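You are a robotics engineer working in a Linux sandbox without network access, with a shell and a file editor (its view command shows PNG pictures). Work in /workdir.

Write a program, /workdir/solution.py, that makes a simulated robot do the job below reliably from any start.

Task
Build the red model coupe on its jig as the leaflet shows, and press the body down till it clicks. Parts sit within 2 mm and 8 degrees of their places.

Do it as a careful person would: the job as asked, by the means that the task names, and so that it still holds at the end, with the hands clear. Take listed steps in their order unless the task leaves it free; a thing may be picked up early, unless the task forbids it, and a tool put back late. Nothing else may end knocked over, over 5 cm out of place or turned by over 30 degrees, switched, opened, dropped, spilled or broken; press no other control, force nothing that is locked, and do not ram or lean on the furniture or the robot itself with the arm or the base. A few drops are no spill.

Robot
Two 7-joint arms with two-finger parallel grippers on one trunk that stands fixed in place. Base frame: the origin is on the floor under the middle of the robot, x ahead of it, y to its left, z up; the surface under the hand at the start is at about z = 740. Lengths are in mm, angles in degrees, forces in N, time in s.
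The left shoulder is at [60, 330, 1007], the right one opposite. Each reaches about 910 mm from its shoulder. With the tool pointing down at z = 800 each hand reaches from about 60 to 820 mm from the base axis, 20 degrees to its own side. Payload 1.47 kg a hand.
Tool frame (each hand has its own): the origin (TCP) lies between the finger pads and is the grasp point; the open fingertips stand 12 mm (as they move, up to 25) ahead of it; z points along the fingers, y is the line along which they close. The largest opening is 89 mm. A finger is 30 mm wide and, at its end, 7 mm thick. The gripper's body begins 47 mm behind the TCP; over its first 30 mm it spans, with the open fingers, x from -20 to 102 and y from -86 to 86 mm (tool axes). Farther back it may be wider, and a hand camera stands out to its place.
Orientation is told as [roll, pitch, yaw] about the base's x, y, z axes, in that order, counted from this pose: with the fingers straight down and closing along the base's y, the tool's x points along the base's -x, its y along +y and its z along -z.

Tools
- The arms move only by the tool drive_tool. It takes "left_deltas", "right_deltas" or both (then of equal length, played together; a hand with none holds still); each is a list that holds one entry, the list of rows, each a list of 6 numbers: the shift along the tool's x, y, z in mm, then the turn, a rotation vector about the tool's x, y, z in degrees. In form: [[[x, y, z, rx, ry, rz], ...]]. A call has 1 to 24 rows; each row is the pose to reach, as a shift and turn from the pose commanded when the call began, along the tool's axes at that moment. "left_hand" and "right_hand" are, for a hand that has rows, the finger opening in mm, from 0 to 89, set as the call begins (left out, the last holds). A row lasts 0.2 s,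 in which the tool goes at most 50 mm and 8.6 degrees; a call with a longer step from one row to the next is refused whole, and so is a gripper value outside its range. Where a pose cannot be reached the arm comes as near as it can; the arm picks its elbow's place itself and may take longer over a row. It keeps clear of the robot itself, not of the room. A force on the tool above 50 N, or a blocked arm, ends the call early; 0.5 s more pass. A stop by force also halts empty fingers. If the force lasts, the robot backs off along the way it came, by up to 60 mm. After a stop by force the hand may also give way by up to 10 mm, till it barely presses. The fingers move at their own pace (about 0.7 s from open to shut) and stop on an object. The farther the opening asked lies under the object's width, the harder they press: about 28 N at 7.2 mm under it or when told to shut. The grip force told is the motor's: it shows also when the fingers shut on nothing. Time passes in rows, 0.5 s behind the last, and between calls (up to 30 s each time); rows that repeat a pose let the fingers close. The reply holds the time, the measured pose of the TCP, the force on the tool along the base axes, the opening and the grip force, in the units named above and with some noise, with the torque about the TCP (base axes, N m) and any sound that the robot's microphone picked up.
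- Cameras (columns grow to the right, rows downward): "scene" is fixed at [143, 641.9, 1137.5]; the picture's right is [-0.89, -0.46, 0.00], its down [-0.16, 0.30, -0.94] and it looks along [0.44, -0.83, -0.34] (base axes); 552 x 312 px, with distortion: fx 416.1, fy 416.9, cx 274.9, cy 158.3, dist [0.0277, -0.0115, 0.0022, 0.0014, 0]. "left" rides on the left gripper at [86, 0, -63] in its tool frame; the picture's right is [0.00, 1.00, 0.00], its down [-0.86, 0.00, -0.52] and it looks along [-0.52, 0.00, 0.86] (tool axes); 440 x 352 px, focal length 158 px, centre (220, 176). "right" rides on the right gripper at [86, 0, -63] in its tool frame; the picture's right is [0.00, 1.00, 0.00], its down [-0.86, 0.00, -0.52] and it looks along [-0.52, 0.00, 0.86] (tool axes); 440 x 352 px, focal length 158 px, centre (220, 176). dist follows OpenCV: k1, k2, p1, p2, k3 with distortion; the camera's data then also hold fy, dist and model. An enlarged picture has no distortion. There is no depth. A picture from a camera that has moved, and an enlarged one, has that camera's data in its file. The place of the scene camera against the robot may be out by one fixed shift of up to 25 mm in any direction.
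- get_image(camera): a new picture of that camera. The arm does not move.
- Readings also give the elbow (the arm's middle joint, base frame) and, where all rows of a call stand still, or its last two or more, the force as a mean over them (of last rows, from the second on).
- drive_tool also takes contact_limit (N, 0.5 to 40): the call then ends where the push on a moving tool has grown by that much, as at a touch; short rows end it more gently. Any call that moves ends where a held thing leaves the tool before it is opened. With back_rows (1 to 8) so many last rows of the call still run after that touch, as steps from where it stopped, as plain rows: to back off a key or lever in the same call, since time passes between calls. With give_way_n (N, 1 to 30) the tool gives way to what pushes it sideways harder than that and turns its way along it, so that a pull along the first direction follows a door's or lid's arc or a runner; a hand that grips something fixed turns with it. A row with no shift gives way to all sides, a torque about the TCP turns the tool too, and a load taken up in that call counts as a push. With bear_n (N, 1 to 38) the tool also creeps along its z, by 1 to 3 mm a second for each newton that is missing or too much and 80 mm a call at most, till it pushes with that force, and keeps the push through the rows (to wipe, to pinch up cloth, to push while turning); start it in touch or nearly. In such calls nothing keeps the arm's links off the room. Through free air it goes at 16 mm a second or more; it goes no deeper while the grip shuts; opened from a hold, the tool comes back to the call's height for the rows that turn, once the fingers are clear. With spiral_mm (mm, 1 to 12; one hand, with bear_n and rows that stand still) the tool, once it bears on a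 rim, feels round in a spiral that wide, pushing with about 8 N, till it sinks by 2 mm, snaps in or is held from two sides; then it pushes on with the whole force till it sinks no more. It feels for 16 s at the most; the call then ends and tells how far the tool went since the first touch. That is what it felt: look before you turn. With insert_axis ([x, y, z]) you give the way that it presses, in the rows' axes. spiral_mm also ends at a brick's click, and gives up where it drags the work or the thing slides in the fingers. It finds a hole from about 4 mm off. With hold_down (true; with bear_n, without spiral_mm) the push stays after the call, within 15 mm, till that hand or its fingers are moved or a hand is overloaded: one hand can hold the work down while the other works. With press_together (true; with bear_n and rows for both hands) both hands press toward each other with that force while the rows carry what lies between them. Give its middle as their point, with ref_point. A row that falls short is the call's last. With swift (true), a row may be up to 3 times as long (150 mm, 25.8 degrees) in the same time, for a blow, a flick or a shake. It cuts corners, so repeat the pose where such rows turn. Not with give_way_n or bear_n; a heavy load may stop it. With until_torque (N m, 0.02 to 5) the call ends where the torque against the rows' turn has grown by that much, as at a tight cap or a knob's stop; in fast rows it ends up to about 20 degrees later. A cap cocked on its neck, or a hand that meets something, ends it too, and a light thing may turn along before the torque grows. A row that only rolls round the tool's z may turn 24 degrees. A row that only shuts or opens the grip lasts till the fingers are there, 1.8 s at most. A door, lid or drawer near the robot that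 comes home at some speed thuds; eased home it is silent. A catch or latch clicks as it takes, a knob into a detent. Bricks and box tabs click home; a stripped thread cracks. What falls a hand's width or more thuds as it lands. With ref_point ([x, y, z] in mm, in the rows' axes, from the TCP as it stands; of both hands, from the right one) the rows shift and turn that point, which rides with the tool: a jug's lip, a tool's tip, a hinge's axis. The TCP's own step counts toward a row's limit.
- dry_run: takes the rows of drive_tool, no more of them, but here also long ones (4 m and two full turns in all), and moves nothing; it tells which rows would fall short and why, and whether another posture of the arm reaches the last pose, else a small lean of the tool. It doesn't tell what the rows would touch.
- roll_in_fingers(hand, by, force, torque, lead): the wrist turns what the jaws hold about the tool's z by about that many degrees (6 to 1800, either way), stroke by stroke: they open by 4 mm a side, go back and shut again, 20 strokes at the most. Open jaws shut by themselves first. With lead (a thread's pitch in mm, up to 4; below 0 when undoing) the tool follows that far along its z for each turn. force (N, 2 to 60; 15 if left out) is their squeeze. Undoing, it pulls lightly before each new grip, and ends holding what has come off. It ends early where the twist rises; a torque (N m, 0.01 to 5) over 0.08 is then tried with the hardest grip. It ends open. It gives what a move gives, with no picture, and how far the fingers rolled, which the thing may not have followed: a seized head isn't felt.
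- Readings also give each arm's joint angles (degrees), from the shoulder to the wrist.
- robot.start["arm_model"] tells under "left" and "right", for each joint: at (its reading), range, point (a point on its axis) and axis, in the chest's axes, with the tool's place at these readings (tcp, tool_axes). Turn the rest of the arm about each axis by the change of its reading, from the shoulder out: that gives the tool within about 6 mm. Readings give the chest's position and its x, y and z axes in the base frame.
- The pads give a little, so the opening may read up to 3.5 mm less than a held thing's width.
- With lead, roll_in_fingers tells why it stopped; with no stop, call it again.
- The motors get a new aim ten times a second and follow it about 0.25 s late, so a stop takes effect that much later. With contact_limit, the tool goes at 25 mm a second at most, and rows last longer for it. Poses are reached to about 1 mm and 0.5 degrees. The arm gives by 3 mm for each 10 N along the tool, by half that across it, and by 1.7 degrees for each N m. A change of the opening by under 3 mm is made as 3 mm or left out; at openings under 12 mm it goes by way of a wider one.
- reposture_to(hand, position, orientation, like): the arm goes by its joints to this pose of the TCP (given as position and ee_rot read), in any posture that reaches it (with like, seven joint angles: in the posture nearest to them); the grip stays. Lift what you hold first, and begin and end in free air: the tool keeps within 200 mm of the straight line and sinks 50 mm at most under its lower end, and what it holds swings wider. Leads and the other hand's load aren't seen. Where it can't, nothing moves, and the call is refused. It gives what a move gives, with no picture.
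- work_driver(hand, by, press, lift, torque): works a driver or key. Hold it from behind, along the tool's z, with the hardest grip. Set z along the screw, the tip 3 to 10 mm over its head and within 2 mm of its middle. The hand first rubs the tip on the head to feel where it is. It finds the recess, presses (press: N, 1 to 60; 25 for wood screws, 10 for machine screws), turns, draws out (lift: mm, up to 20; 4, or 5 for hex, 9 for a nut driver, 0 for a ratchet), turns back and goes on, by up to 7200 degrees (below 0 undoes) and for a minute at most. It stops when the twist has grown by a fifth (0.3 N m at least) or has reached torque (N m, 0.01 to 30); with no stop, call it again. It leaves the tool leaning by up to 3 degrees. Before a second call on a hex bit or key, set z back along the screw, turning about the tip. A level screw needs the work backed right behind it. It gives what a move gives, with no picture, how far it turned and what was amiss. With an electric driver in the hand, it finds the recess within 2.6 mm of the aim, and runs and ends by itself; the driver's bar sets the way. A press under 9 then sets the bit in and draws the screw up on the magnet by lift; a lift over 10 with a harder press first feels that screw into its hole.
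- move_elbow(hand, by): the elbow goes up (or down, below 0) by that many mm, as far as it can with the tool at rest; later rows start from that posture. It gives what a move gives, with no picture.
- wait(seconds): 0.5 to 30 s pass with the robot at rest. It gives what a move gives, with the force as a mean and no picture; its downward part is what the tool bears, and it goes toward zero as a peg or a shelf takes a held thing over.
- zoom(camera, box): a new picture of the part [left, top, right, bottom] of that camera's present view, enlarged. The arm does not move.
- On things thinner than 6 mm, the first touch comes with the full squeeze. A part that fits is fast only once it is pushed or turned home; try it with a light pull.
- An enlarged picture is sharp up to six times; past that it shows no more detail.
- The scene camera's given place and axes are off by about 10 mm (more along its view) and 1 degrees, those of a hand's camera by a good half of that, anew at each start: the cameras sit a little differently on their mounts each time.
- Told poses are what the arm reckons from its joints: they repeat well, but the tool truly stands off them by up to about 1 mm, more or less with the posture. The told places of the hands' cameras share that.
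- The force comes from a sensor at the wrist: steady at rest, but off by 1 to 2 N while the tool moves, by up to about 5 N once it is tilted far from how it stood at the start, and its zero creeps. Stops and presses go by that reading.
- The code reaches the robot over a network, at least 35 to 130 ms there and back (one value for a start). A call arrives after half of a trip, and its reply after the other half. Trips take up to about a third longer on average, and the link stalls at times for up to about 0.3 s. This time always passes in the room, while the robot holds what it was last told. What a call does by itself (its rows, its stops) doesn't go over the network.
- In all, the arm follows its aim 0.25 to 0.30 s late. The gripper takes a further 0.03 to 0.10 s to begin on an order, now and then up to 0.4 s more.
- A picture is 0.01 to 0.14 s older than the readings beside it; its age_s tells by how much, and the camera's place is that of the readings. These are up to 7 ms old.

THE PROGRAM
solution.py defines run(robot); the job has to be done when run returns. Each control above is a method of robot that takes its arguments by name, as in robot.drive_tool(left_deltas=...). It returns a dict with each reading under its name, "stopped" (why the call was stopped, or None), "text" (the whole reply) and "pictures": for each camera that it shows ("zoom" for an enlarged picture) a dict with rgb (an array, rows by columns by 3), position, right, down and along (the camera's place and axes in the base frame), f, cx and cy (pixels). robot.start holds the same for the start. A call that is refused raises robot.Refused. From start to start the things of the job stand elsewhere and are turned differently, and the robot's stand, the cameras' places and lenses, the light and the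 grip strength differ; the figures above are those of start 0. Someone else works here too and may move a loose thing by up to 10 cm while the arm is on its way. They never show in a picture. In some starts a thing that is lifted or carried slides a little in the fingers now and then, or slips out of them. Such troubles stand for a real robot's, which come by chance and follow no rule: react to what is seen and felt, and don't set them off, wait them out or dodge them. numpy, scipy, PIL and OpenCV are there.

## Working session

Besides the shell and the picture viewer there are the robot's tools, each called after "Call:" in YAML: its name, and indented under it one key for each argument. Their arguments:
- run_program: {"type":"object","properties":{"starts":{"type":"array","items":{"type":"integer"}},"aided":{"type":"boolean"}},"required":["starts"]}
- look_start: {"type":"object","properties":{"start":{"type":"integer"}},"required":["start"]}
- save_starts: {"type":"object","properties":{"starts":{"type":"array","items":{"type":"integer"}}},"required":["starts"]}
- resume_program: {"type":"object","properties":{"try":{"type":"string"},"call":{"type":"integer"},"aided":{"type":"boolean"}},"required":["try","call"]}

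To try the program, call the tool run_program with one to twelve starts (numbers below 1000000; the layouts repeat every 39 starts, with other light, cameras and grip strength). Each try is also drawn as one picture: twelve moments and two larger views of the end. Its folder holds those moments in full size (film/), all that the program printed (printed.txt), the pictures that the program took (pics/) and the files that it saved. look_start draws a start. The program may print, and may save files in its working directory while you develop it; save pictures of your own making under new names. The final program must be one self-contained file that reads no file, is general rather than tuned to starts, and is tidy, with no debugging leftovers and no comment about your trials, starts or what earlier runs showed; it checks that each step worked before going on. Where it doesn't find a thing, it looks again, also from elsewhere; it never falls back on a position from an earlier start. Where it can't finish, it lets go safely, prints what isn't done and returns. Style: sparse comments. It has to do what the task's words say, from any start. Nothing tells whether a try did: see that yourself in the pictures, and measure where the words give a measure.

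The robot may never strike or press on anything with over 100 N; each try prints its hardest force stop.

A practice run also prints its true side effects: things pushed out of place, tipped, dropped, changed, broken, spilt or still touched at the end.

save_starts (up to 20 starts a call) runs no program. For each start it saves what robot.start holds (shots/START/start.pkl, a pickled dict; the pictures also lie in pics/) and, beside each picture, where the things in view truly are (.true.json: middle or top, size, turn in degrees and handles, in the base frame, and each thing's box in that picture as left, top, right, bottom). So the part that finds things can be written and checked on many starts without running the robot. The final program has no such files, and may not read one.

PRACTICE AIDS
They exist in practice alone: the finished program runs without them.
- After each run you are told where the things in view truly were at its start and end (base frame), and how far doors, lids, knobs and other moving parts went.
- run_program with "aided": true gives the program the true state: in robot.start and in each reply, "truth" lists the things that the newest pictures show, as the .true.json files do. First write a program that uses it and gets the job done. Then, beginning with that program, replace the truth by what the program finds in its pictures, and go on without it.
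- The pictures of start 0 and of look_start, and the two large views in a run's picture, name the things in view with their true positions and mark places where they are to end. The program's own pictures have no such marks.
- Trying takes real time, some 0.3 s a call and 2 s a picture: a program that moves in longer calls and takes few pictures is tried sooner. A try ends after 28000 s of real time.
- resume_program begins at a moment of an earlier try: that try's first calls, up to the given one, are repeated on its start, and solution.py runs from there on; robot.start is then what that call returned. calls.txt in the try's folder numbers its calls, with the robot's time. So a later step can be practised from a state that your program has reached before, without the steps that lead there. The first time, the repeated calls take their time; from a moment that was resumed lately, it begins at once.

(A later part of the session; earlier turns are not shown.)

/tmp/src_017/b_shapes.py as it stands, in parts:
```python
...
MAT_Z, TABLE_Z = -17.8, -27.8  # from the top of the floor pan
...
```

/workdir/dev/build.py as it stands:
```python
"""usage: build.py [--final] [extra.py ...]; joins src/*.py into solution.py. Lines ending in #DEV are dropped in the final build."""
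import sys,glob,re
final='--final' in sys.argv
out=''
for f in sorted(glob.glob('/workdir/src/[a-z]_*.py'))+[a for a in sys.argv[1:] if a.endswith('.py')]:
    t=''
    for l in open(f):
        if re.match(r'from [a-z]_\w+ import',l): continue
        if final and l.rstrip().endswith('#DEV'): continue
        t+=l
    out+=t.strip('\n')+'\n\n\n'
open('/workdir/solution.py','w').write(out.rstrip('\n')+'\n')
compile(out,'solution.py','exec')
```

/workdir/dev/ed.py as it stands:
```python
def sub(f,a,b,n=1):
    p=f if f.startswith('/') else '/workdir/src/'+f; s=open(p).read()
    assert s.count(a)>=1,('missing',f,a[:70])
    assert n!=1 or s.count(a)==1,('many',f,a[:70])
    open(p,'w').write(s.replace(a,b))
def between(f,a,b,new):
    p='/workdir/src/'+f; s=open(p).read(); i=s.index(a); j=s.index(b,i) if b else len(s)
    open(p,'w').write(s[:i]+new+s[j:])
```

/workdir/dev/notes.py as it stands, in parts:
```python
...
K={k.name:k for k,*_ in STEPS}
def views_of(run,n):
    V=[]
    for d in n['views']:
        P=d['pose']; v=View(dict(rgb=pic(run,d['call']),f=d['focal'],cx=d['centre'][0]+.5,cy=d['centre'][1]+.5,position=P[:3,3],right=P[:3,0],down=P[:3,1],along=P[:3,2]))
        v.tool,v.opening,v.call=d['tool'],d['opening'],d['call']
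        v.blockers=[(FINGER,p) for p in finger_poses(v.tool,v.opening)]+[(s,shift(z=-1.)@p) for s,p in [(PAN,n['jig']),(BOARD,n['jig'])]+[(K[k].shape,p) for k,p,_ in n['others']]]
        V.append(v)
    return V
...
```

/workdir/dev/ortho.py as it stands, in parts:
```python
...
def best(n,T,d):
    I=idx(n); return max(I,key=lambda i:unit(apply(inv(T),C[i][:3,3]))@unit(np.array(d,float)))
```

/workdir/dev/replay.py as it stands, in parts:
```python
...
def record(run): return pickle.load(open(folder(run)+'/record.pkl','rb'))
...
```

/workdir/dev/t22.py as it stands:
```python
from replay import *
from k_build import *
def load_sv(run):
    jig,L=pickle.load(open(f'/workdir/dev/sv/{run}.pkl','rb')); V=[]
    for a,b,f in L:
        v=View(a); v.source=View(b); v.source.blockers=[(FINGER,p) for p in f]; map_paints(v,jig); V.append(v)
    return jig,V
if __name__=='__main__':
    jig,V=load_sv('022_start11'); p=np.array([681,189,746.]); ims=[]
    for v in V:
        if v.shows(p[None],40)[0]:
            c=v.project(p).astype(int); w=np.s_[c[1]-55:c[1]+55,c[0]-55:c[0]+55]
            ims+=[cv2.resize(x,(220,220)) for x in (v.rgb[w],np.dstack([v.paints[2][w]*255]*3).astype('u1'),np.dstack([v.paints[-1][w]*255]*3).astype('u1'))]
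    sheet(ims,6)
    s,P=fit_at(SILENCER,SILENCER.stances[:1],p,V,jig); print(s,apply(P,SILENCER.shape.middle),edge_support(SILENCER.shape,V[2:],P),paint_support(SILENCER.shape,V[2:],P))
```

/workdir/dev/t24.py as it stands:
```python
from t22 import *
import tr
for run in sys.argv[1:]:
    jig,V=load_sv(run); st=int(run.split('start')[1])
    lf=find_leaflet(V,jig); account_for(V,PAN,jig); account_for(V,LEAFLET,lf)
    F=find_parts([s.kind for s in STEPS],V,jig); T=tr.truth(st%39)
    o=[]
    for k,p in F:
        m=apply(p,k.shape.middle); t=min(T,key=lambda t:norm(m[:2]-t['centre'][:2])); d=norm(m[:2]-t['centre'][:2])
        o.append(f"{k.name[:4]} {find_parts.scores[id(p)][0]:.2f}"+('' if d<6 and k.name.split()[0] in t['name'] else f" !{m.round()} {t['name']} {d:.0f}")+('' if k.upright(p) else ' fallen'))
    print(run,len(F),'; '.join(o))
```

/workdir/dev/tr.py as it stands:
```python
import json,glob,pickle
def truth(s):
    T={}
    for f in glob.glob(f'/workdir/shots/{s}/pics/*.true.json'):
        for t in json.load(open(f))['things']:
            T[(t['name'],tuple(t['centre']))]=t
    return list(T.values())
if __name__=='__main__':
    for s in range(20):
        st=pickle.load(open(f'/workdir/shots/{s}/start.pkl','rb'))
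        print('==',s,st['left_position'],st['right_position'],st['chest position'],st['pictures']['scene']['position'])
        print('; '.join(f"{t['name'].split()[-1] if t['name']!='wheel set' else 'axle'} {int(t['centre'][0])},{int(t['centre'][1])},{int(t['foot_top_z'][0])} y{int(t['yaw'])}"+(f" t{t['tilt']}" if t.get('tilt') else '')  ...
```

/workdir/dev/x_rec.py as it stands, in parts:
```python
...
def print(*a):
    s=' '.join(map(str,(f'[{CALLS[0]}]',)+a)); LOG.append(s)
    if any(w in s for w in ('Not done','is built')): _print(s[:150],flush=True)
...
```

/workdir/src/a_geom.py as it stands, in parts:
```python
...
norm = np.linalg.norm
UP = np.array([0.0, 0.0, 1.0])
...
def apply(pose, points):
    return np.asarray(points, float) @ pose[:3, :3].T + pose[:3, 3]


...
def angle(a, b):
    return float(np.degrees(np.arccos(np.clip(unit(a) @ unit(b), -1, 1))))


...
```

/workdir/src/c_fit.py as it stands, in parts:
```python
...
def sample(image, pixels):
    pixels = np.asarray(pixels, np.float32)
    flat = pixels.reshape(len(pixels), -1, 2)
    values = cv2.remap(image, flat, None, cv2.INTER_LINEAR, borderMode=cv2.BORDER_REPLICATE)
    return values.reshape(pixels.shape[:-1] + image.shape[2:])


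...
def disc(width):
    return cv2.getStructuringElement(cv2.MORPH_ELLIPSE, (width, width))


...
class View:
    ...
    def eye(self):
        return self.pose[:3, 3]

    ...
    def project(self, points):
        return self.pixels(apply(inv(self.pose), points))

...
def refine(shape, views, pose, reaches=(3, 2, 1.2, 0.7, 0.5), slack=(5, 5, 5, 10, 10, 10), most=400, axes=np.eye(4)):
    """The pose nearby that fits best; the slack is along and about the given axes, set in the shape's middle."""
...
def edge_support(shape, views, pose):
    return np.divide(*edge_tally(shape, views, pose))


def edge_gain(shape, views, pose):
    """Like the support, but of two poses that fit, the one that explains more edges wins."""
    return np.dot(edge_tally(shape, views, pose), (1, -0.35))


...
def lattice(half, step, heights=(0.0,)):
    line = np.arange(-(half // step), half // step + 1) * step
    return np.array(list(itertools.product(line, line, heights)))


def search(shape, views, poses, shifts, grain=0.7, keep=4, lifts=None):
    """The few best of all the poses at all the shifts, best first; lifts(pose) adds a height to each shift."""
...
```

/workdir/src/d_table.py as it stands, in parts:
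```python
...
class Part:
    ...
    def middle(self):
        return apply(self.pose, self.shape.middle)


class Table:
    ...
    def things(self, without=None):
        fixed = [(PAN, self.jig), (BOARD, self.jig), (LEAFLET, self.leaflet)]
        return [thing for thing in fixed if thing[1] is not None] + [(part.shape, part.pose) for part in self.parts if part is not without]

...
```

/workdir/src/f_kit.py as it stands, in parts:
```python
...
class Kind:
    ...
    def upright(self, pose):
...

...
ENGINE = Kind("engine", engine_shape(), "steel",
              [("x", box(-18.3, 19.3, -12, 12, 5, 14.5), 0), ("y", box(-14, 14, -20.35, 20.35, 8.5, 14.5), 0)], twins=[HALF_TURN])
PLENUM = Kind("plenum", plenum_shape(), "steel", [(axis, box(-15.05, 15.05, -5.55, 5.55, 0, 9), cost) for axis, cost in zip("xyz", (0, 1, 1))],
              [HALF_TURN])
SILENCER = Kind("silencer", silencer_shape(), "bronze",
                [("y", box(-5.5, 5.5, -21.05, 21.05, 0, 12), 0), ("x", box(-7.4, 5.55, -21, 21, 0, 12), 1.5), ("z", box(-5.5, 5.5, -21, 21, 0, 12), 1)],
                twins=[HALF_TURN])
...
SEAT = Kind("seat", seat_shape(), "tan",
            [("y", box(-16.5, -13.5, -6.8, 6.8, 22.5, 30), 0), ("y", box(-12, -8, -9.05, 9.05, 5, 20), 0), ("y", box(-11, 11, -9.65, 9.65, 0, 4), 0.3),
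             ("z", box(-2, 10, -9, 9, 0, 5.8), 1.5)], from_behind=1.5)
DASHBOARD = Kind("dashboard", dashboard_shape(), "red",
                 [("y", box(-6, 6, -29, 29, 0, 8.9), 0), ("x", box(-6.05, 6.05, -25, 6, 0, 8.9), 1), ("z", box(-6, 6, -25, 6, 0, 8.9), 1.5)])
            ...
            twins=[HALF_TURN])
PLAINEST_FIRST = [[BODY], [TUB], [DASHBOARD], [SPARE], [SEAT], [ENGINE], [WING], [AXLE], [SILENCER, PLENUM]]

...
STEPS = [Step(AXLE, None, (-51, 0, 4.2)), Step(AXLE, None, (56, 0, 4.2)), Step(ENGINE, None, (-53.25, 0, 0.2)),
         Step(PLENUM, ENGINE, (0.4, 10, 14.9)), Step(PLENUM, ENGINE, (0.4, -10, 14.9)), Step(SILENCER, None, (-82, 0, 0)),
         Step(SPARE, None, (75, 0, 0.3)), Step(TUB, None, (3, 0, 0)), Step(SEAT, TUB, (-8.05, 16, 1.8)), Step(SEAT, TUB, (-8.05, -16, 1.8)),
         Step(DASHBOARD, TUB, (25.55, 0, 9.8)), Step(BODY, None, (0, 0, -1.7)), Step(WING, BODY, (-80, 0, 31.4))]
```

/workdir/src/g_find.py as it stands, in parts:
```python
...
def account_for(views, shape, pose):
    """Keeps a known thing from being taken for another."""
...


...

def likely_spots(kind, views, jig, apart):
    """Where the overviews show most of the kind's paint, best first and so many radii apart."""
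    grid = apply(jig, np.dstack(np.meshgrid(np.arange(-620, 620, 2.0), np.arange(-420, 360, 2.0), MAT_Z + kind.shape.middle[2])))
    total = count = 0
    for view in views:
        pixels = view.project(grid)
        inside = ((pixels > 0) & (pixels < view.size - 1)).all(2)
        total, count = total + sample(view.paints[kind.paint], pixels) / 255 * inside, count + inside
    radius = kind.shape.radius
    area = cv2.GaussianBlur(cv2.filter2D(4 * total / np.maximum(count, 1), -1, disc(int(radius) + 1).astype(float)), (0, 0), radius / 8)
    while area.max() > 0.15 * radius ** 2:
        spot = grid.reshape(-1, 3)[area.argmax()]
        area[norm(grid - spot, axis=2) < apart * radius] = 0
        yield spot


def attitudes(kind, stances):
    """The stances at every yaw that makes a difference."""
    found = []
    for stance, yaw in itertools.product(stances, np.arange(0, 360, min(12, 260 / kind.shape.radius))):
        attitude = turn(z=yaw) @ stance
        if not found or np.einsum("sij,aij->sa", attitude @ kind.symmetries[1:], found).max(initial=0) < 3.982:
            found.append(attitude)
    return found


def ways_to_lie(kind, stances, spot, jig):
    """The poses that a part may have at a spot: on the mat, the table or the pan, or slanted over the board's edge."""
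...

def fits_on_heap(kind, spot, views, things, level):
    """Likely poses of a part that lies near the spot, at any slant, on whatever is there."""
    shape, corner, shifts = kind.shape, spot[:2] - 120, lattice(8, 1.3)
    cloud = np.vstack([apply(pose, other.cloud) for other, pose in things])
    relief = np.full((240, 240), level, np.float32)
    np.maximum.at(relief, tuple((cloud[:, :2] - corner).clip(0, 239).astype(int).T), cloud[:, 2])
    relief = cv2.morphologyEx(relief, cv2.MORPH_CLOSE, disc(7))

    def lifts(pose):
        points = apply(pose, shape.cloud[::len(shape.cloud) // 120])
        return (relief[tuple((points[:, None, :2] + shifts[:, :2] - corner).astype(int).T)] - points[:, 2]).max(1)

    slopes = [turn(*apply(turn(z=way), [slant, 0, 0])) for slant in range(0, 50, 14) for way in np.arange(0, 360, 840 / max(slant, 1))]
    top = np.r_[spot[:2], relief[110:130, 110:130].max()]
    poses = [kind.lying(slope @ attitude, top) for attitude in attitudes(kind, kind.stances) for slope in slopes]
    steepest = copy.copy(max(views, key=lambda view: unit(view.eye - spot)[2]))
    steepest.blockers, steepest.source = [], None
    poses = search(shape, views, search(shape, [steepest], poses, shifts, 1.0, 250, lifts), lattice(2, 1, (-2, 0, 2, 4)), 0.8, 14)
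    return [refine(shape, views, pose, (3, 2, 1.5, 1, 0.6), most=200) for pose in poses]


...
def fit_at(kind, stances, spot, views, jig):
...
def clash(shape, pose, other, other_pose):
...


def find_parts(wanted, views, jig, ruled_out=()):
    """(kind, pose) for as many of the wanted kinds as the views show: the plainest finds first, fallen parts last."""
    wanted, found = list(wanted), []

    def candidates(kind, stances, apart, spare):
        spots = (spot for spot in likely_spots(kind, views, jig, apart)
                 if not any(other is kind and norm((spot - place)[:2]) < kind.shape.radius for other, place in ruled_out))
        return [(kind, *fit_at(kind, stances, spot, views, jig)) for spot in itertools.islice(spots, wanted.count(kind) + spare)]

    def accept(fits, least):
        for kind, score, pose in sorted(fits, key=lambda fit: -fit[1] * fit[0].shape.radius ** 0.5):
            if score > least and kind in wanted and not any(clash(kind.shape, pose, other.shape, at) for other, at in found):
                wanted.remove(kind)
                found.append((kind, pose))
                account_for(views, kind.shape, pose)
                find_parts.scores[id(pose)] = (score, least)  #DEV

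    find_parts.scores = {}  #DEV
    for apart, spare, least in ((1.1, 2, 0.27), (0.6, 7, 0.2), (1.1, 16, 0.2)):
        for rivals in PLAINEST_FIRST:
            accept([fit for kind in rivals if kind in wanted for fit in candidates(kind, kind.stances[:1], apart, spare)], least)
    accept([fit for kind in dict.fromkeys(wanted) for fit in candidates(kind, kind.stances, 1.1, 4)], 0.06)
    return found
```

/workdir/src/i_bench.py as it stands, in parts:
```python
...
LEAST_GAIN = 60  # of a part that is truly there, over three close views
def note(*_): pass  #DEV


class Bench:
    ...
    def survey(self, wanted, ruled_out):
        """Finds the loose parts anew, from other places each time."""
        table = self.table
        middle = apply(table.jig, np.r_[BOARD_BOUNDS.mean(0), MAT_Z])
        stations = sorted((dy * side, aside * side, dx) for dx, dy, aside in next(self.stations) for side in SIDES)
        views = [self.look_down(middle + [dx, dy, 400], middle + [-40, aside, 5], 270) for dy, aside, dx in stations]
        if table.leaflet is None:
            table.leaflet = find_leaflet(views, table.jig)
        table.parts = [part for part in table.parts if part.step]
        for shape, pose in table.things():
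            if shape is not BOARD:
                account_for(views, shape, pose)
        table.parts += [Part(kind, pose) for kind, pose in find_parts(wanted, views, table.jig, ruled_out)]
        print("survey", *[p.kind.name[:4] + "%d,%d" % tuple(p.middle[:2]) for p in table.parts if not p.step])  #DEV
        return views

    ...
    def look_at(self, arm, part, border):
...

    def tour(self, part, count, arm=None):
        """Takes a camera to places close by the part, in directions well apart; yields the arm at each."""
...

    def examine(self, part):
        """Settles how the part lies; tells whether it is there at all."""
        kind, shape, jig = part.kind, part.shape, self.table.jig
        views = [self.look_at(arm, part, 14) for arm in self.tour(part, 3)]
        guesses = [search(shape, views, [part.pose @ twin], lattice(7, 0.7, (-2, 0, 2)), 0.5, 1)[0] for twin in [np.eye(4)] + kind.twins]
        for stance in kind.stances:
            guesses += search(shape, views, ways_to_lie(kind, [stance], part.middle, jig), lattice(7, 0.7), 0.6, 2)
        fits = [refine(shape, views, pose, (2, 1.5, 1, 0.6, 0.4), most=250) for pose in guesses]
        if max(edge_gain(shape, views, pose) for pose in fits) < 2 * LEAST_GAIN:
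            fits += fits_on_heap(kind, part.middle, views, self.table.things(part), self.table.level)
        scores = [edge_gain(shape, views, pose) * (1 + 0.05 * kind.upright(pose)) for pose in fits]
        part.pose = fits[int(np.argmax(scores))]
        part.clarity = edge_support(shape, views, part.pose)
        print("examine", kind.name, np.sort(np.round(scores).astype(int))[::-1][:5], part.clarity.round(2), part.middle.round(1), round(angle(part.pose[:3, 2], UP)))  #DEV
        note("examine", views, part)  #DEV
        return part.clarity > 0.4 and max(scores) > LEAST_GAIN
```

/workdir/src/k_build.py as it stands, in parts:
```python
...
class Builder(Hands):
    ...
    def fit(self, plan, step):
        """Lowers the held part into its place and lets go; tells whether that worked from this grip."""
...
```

View /workdir/dev/v.png

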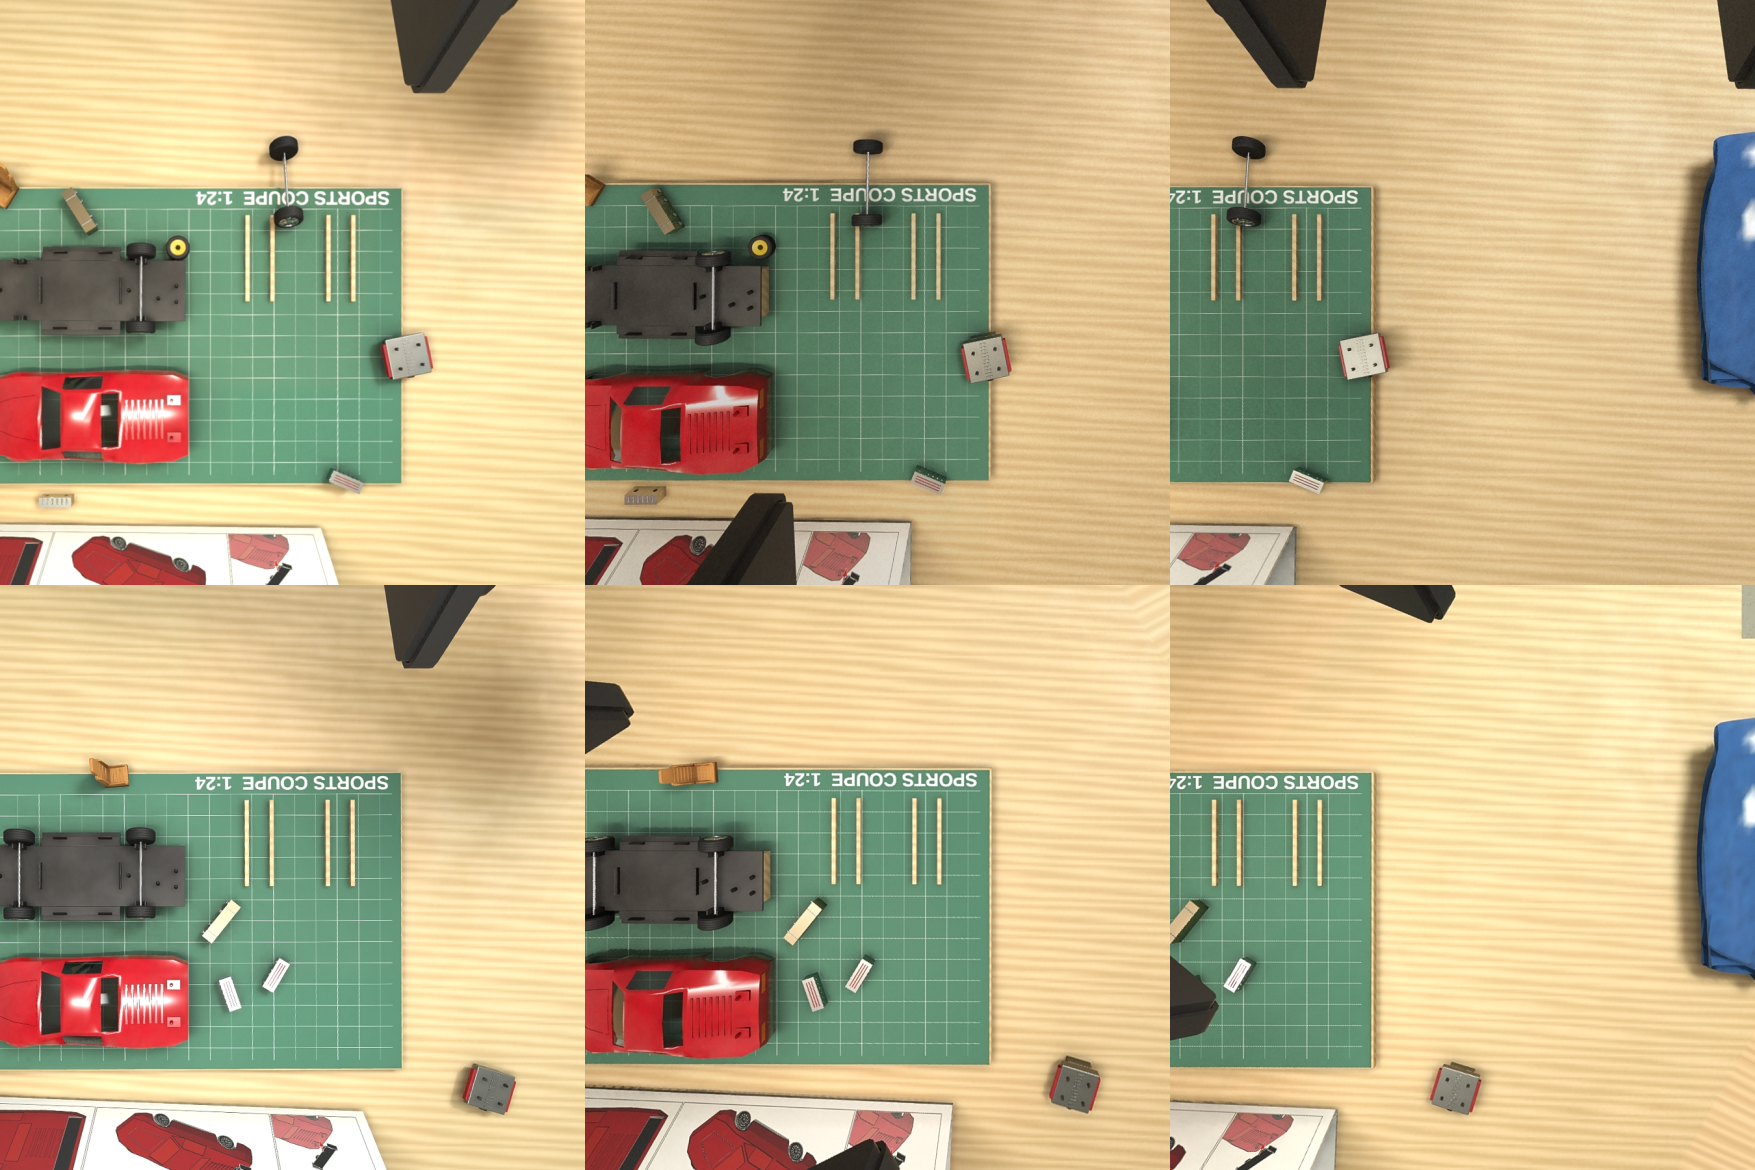

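```bash
cd /workdir && cat > dev/exs.py <<'E'
import glob,re,collections,sys
D=collections.defaultdict(list)
for f in sorted(glob.glob('/workdir/runs/0[2-9]*/log.txt')):
    for l in open(f):
        m=re.search(r'\[(\d+)\] examine ([a-z ]+) \[ *(-?\d+).*?\] ([\d.]+) .*\] (\d+)',l)
        if m and int(m[3])>20 and '025_start4' not in f: D[m[2]].append((int(m[3]),float(m[4]),int(m[5]),f.split('/')[3].replace('_start','s')))
for k,v in D.items():
    v.sort(); print(k,len(v),v[:3],'med',v[len(v)//2][:2],'minclar',min(x[1] for x in v))
E
python3 dev/exs.py; cd dev; (python3 t24.py b025_start41 & python3 t24.py b025_start42; wait)
```

```text
wheel set 42 [(112, 0.5, 26, '022s11'), (118, 0.52, 8, '023s9'), (127, 0.53, 47, '023s11')] med (213, 0.66) minclar 0.5
engine 17 [(204, 0.57, 25, '023s11'), (221, 0.57, 26, '022s11'), (244, 0.61, 26, '024s50')] med (290, 0.65) minclar 0.57
plenum 38 [(91, 0.5, 90, '020s7'), (124, 0.62, 91, '020s7'), (153, 0.5, 1, '022s11')] med (362, 0.73) minclar 0.5
silencer 22 [(25, 0.41, 128, '022s11'), (33, 0.44, 149, '022s11'), (131, 0.55, 0, '023s1')] med (212, 0.62) minclar 0.41
spare wheel 17 [(121, 0.61, 1, '023s13'), (125, 0.63, 0, '023s11'), (139, 0.66, 2, '020s7')] med (210, 0.8) minclar 0.61
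tub 16 [(615, 0.62, 0, '024s50'), (628, 0.63, 0, '023s13'), (717, 0.68, 9, '024s18')] med (804, 0.71) minclar 0.62
seat 38 [(89, 0.45, 1, '024s50'), (137, 0.51, 1, '023s11'), (138, 0.51, 0, '023s13')] med (213, 0.62) minclar 0.45
dashboard 18 [(195, 0.62, 14, '020s7'), (204, 0.61, 0, '024s50'), (219, 0.61, 0, '023s11')] med (243, 0.69) minclar 0.61
body 19 [(274, 0.51, 0, '023s11'), (278, 0.52, 0, '023s12'), (292, 0.53, 0, '023s13')] med (365, 0.58) minclar 0.51
wing 17 [(129, 0.55, 0, '023s11'), (137, 0.55, 15, '020s7'), (179, 0.59, 17, '023s13')] med (232, 0.72) minclar 0.55
b025_start42 12 body 0.48; tub 0.52; dash 0.54; spar 0.66; seat 0.50; seat 0.50; engi 0.58 ![778. 277. 750.] engine block 59; wing 0.61; plen 0.32 ![620.  29. 756.] rear silencer 1; sile 0.21 ![533. 499. 746.] wheel set 194; plen 0.51; whee 0.06 ![656. 531. 753.] wheel set 203
b025_start41 13 body 0.44; tub 0.54; dash 0.53; spar 0.54; seat 0.47; seat 0.46; engi 0.49; wing 0.43; whee 0.42 ![530.  38. 758.] wheel set 71; sile 0.22 ![592. 448. 745.] engine block 316; plen 0.29; plen 0.22 ![ 562. -146.  756.] rear silencer 7; whee 0.07 ![659. 454. 752.] engine block 308
```

```bash
cd /workdir && cat > dev/e.py <<'E'
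from ed import *
between('g_find.py','def likely_spots','def attitudes','''def likely_spots(kind, views, jig, apart):
    """Where the overviews show most of the kind's paint and little else around it, best first and so many radii apart."""
    grid = apply(jig, np.dstack(np.meshgrid(np.arange(-620, 620, 2.0), np.arange(-420, 360, 2.0), MAT_Z + kind.shape.middle[2])))
    total = count = 0
    for view in views:
        pixels = view.project(grid)
        inside = ((pixels > 0) & (pixels < view.size - 1)).all(2)
        total, count = total + np.array([sample(view.paints[i], pixels) for i in (kind.paint, -1)]) / 255 * inside, count + inside
    painted, taken = total / np.maximum(count, 1)
    radius = kind.shape.radius
    area = cv2.GaussianBlur(cv2.filter2D(4 * painted, -1, disc(int(radius) + 1).astype(float)), (0, 0), radius / 8)
    area *= (area > 0.15 * radius ** 2) / (1 + (cv2.GaussianBlur(taken, (0, 0), radius * 0.7) / 0.25) ** 3)
    while area.any():
        spot = grid.reshape(-1, 3)[area.argmax()]
        area[norm(grid - spot, axis=2) < apart * radius] = 0
        yield spot


''')
between('g_find.py','def find_parts','','''def find_parts(wanted, views, jig, ruled_out, last_seen=()):
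    """(kind, pose) for as many of the wanted kinds as the views show: the plainest finds first, fallen parts last."""
    wanted, found = list(wanted), []

    def candidates(rivals, ways, apart, spare):
        """Each spot goes to the one of these kinds that fits it best."""
        fits = []
        for kind in rivals:
            spots = itertools.chain((place for other, place in last_seen if other is kind), likely_spots(kind, views, jig, apart))
            for spot in itertools.islice((spot for spot in spots if is_open(kind, spot)), wanted.count(kind) + spare):
                if sum(other is kind and score > 0.4 for other, score, _ in fits) >= wanted.count(kind):
                    break
                if not any(score > 0.4 and norm((apply(pose, other.shape.middle) - spot)[:2]) < 9 for other, score, pose in fits):
                    fits.append(max(((other, *fit_at(other, other.stances[:ways], spot, views, jig)) for other in rivals if is_open(other, spot)),
                                    key=lambda fit: fit[1]))
        return fits

    def is_open(kind, spot):
        return kind in wanted and not any(other is kind and norm((spot - place)[:2]) < kind.shape.radius for other, place in ruled_out)

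    def accept(fits, least):
        for kind, score, pose in sorted(fits, key=lambda fit: -fit[1] * fit[0].shape.radius ** 0.5):
            if score > least and kind in wanted and not any(clash(kind.shape, pose, other.shape, at) for other, at in found):
                wanted.remove(kind)
                found.append((kind, pose))
                account_for(views, kind.shape, pose)
                find_parts.scores[id(pose)] = (score, least)  #DEV

    find_parts.scores = {}  #DEV
    for apart, spare, least in ((1.1, 4, 0.27), (0.6, 9, 0.2), (1.1, 18, 0.2)):
        for rivals in PLAINEST_FIRST:
            accept(candidates([kind for kind in rivals if kind in wanted], 1, apart, spare), least)
    accept([fit for kind in dict.fromkeys(wanted) for fit in candidates([kind], None, 1.1, 5)], 0.06)
    return found
''')
sub('i_bench.py','''        table.parts = [part for part in table.parts if part.step]
''','''        last_seen = [(part.kind, part.middle) for part in table.parts if not part.step]
        table.parts = [part for part in table.parts if part.step]
''')
sub('i_bench.py','find_parts(wanted, views, table.jig, ruled_out)]','find_parts(wanted, views, table.jig, ruled_out, last_seen)]')
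between('i_bench.py','    def examine(','','''    def examine(self, part):
        """Settles how the part lies; tells whether it is there at all, and not some other part in its stead."""
        table, kind, shape = self.table, part.kind, part.shape
        views = [self.look_at(arm, part, 14) for arm in self.tour(part, 3)]
        guesses = [search(shape, views, [part.pose @ twin], lattice(7, 0.7, (-2, 0, 2)), 0.5, 1)[0] for twin in [np.eye(4)] + kind.twins]
        fits = close_fits(kind, guesses, part.middle, views, table.jig)
        if max(edge_gain(shape, views, pose) for pose in fits) < 2 * LEAST_GAIN:
            fits += fits_on_heap(kind, part.middle, views, table.things(part), table.level)
        scores = [edge_gain(shape, views, pose) * (1 + 0.05 * kind.upright(pose)) for pose in fits]
        part.pose = fits[int(np.argmax(scores))]
        part.clarity = edge_support(shape, views, part.pose)
        print("examine", kind.name, np.sort(np.round(scores).astype(int))[::-1][:5], part.clarity.round(2), part.middle.round(1), round(angle(part.pose[:3, 2], UP)))  #DEV
        note("examine", views, part)  #DEV
        if part.clarity < 0.4 or max(scores) < LEAST_GAIN:
            return False
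        rivals = [other for other in SMALL_KINDS if other is not kind and max(scores) < 2.5 * LEAST_GAIN and not part.step]
        gains = [edge_gain(other.shape, views, pose) for other in rivals for pose in close_fits(other, [], part.middle, views, table.jig)
                 if clash(shape, part.pose, other.shape, pose)]
        if rivals: print("rivals", np.sort(np.round(gains))[::-1][:4])  #DEV
        return max(gains, default=0) < 1.2 * max(scores)
''')
sub('g_find.py','def fits_on_heap','''def close_fits(kind, guesses, spot, views, jig):
    """The guesses, and the likeliest poses in each stance at the spot, refined on close views."""
    lying = [pose for stance in kind.stances for pose in search(kind.shape, views, ways_to_lie(kind, [stance], spot, jig), lattice(7, 0.7), 0.6, 2)]
    return [refine(kind.shape, views, pose, (2, 1.5, 1, 0.6, 0.4), most=250) for pose in guesses + lying]


def fits_on_heap''')
sub('f_kit.py','PLAINEST_FIRST =','SMALL_KINDS = [ENGINE, PLENUM, SILENCER, SEAT, DASHBOARD]\nPLAINEST_FIRST =')
sub('/workdir/dev/t24.py','F=find_parts([s.kind for s in STEPS],V,jig)','import time; t0=time.process_time(); F=find_parts([s.kind for s in STEPS[dict(b025_start41=1,b025_start42=2).get(run,0):]],V,jig,[]); print(round(time.process_time()-t0),end="s ")')
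E
cd dev; python3 e.py; R=$(ls sv | sed 's/.pkl//'); echo $R | tr ' ' '\n' | xargs -P2 -n8 python3 t24.py; sed -n 1,40p crop.py
```

```text
24s 022_start15 13 body 0.42; tub 0.57; dash 0.61; spar 0.67; seat 0.49; seat 0.48; engi 0.49; wing 0.46; whee 0.55; whee 0.50; sile 0.43; plen 0.34; plen 0.27
20s 022_start19 13 body 0.43; tub 0.56; dash 0.64; spar 0.65; seat 0.52; seat 0.52; engi 0.50; wing 0.48; whee 0.52; whee 0.48; sile 0.62; plen 0.47; plen 0.34
20s 022_start6 13 body 0.41; tub 0.66; dash 0.65; spar 0.68; seat 0.55; seat 0.53; engi 0.68; wing 0.78; whee 0.44; sile 0.66; plen 0.41; plen 0.33; whee 0.25
29s 025_start41 13 body 0.45; tub 0.56; dash 0.59; spar 0.53; seat 0.52; seat 0.47; engi 0.58; wing 0.57; whee 0.48; whee 0.31; sile 0.60; plen 0.30; plen 0.23 fallen
13s 025_start42 13 body 0.49; tub 0.65; dash 0.57; spar 0.71; seat 0.55; seat 0.48; engi 0.53; wing 0.60; whee 0.56; whee 0.55; sile 0.68; plen 0.51; plen 0.48
27s b025_start41 12 body 0.44; tub 0.55; dash 0.53; spar 0.53; seat 0.47; seat 0.46; engi 0.49; wing 0.43; whee 0.42 ![530.  38. 758.] wheel set 71; sile 0.58; plen 0.29; plen 0.20 fallen
12s b025_start42 11 body 0.48; tub 0.52; dash 0.54; spar 0.66; seat 0.50; seat 0.50; engi 0.58 ![778. 277. 750.] engine block 59; wing 0.61; sile 0.70; plen 0.51; plen 0.51
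41s 017_start1 13 body 0.38; tub 0.63; dash 0.57; spar 0.42 fallen; seat 0.47; seat 0.46; engi 0.59; wing 0.71; whee 0.48; whee 0.38; plen 0.40; plen 0.38; sile 0.29
24s 017_start16 13 body 0.48; tub 0.59; dash 0.60; spar 0.69; seat 0.51; seat 0.49; engi 0.49; wing 0.50; whee 0.55; whee 0.48; plen 0.55; plen 0.44; sile 0.22
33s 017_start17 13 body 0.43; tub 0.54; dash 0.57; spar 0.66; seat 0.53; seat 0.50; engi 0.62; wing 0.63; whee 0.52; whee 0.49; plen 0.41; plen 0.32 fallen; sile 0.25
28s 017_start2 13 body 0.43; tub 0.62; dash 0.62; spar 0.58; seat 0.53; seat 0.51; engi 0.59; wing 0.57; whee 0.51; whee 0.32; sile 0.71; plen 0.31; plen 0.25 fallen
67s 017_start4 13 body 0.35; tub 0.49; dash 0.49; spar 0.50; seat 0.48; seat 0.48; engi 0.63; wing 0.65; whee 0.51; whee 0.46; plen 0.40; sile 0.22; plen 0.25 ![770. -49. 746.] coupe body 91 fallen
21s 017_start5 13 body 0.40; tub 0.55; dash 0.64; spar 0.49; seat 0.55; seat 0.43; engi 0.66; wing 0.66; whee 0.52; whee 0.45; plen 0.45; plen 0.41; sile 0.30
46s 020_start7 13 body 0.45; tub 0.69; dash 0.55; spar 0.57; seat 0.59; engi 0.55; wing 0.67; whee 0.48; whee 0.45; sile 0.63; plen 0.38; seat 0.27; plen 0.26 fallen
74s 022_start11 13 body 0.37; tub 0.46; dash 0.66; spar 0.49; seat 0.50; seat 0.49; engi 0.28; wing 0.46; whee 0.50; whee 0.49; plen 0.38; plen 0.34; sile 0.25
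"""crop.py RUNS what kind [span]: tight crops"""
from notes import *
import os
def crop(v,shape,pose,size=330,raw=False,text=None):
    px=v.project(apply(pose,shape.corners)); c=(px.min(0)+px.max(0))/2; h=np.ptp(px,axis=0).max()/2*1.15; s=size/2/h
    M=np.array([[s,0,size/2-s*c[0]],[0,s,size/2-s*c[1]]])
    im=cv2.warpAffine((255*(v.rgb/255.)**.7).astype('u1'),M,(size,size),flags=cv2.INTER_CUBIC)
    if not raw:
        e=Edges(shape,v,pose,.6,3000); q=v.project(apply(pose,e.points))*s+M[:,2]
        ok=e.weights(e.offset,max(.6*e.scale,2))/np.maximum(e.length,1e-3)>.2
        for p,o in zip(q.round().astype(int),ok): im[p[1]:p[1]+2,p[0]:p[0]+2]=(0,255,255) if o else (255,0,255)
    if text: cv2.putText(im,text,(3,14),0,.45,(0,0,0),3); cv2.putText(im,text,(3,14),0,.45,(255,255,0),1)
    return im
if __name__=='__main__':
    ims=[]
    for run in sys.argv[1].split(','):
        for n in select(run,*sys.argv[2:]):
            for v in views_of(run,n)[:int(os.environ.get('NV',9))]:
                ims.append(crop(v,K[n['kind']].shape,n['pose'],int(os.environ.get('S',330)),os.environ.get('RAW'),f"{run[-2:]} {v.call} {n['what']}"))
    print(len(ims)); sheet(ims[:int(os.environ.get('N',15))],int(os.environ.get('C',5)))
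```

```bash
cd /workdir/dev && cat notes.py | head -30; cat > t32.py <<'E'
from notes import *
import time
for run in sys.argv[1:]:
    c=0
    for n in record(run)['notes']:
        if n['what']!='examine': continue
        k=K[n['kind']]; V=views_of(run,n); g=edge_gain(k.shape,V,n['pose'])
        if 55<g<150 and c<3:
            c+=1; t=time.process_time(); m=apply(n['pose'],k.shape.middle)
            G={o.name[:4]:round(max([edge_gain(o.shape,V,p) for p in close_fits(o,[],m,V,n['jig']) if clash(k.shape,n['pose'],o.shape,p)],default=-999)) for o in SMALL_KINDS if o is not k}
            print(run,n['call'],k.name,round(g),G,round(time.process_time()-t))
E
(python3 t32.py 025_start41 020_start7 024_start50 023_start1 & python3 t32.py 025_start42 022_start11 023_start13; wait)
```

```text
"""notes.py RUN [what[,what]] [kind] [from-to]: overlays of noted fits"""
from replay import *
from i_bench import *
K={k.name:k for k,*_ in STEPS}
def views_of(run,n):
    V=[]
    for d in n['views']:
        P=d['pose']; v=View(dict(rgb=pic(run,d['call']),f=d['focal'],cx=d['centre'][0]+.5,cy=d['centre'][1]+.5,position=P[:3,3],right=P[:3,0],down=P[:3,1],along=P[:3,2]))
        v.tool,v.opening,v.call=d['tool'],d['opening'],d['call']
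        v.blockers=[(FINGER,p) for p in finger_poses(v.tool,v.opening)]+[(s,shift(z=-1.)@p) for s,p in [(PAN,n['jig']),(BOARD,n['jig'])]+[(K[k].shape,p) for k,p,_ in n['others']]]
        V.append(v)
    return V
def select(run,what='',kind='',span='0-99999'):
    a,b=map(int,span.split('-'))
    return [n for n in record(run)['notes'] if (what in('','-') or n['what'] in what.split(',')) and (kind in('','-') or any(n['kind'].startswith(k) for k in kind.split(','))) and a<=n['call']<=b]
if __name__=='__main__':
    import os
    ims=[]
    for run in sys.argv[1].split(','):
      for n in select(run,*sys.argv[2:]):
        for v in views_of(run,n)[:int(os.environ.get('NV',9))]:
            im=overlay(v,[] if os.environ.get('RAW') else [(K[n['kind']].shape,n['pose'])]+([(K[n['base']].shape if n.get('base') else PAN,n['seen'])] if 'seen' in n else []),text=f"{run} {v.call} {n['what']} {n['kind']}",s=float(os.environ.get('S',440/v.size[0])))
            ims.append(im)
    print(len(ims)); sheet(ims[:24],int(os.environ.get('C',4)))
025_start42 325 plenum 78 {'engi': -167, 'sile': 260, 'seat': -158, 'dash': -45} 8
025_start42 339 plenum 85 {'engi': -182, 'sile': 298, 'seat': -153, 'dash': -90} 7
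025_start42 352 plenum 91 {'engi': -175, 'sile': 278, 'seat': -155, 'dash': -56} 8
022_start11 104 wheel set 147 {'engi': -999, 'plen': -999, 'sile': -999, 'seat': -999, 'dash': -999} 23
022_start11 147 wheel set 107 {'engi': -999, 'plen': -999, 'sile': -999, 'seat': -999, 'dash': -130} 7
022_start11 236 plenum 146 {'engi': -195, 'sile': -7, 'seat': -150, 'dash': -89} 7
023_start13 342 spare wheel 115 {'engi': -175, 'plen': -87, 'sile': -74, 'seat': -147, 'dash': -78} 8
023_start13 490 seat 131 {'engi': -150, 'plen': -71, 'sile': -60, 'dash': -52} 12
025_start41 318 plenum 78 {'engi': -188, 'sile': 296, 'seat': -154, 'dash': -51} 9
025_start41 333 plenum 75 {'engi': -187, 'sile': 294, 'seat': -181, 'dash': -29} 9
025_start41 348 plenum 66 {'engi': -183, 'sile': 287, 'seat': -165, 'dash': -73} 8
020_start7 228 plenum 124 {'engi': -165, 'sile': -32, 'seat': -148, 'dash': -85} 22
020_start7 256 plenum 91 {'engi': -205, 'sile': -62, 'seat': -170, 'dash': -93} 7
020_start7 398 spare wheel 133 {'engi': -189, 'plen': -61, 'sile': -92, 'seat': -127, 'dash': -71} 8
024_start50 468 seat 85 {'engi': -223, 'plen': -86, 'sile': -115, 'dash': -125} 6
023_start1 292 silencer 125 {'engi': -149, 'plen': 17, 'seat': -95, 'dash': -32} 20
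```

```bash
cd /workdir && python3 dev/build.py dev/x_rec.py && python3 -c "import solution"
```

```text
(no output)
```

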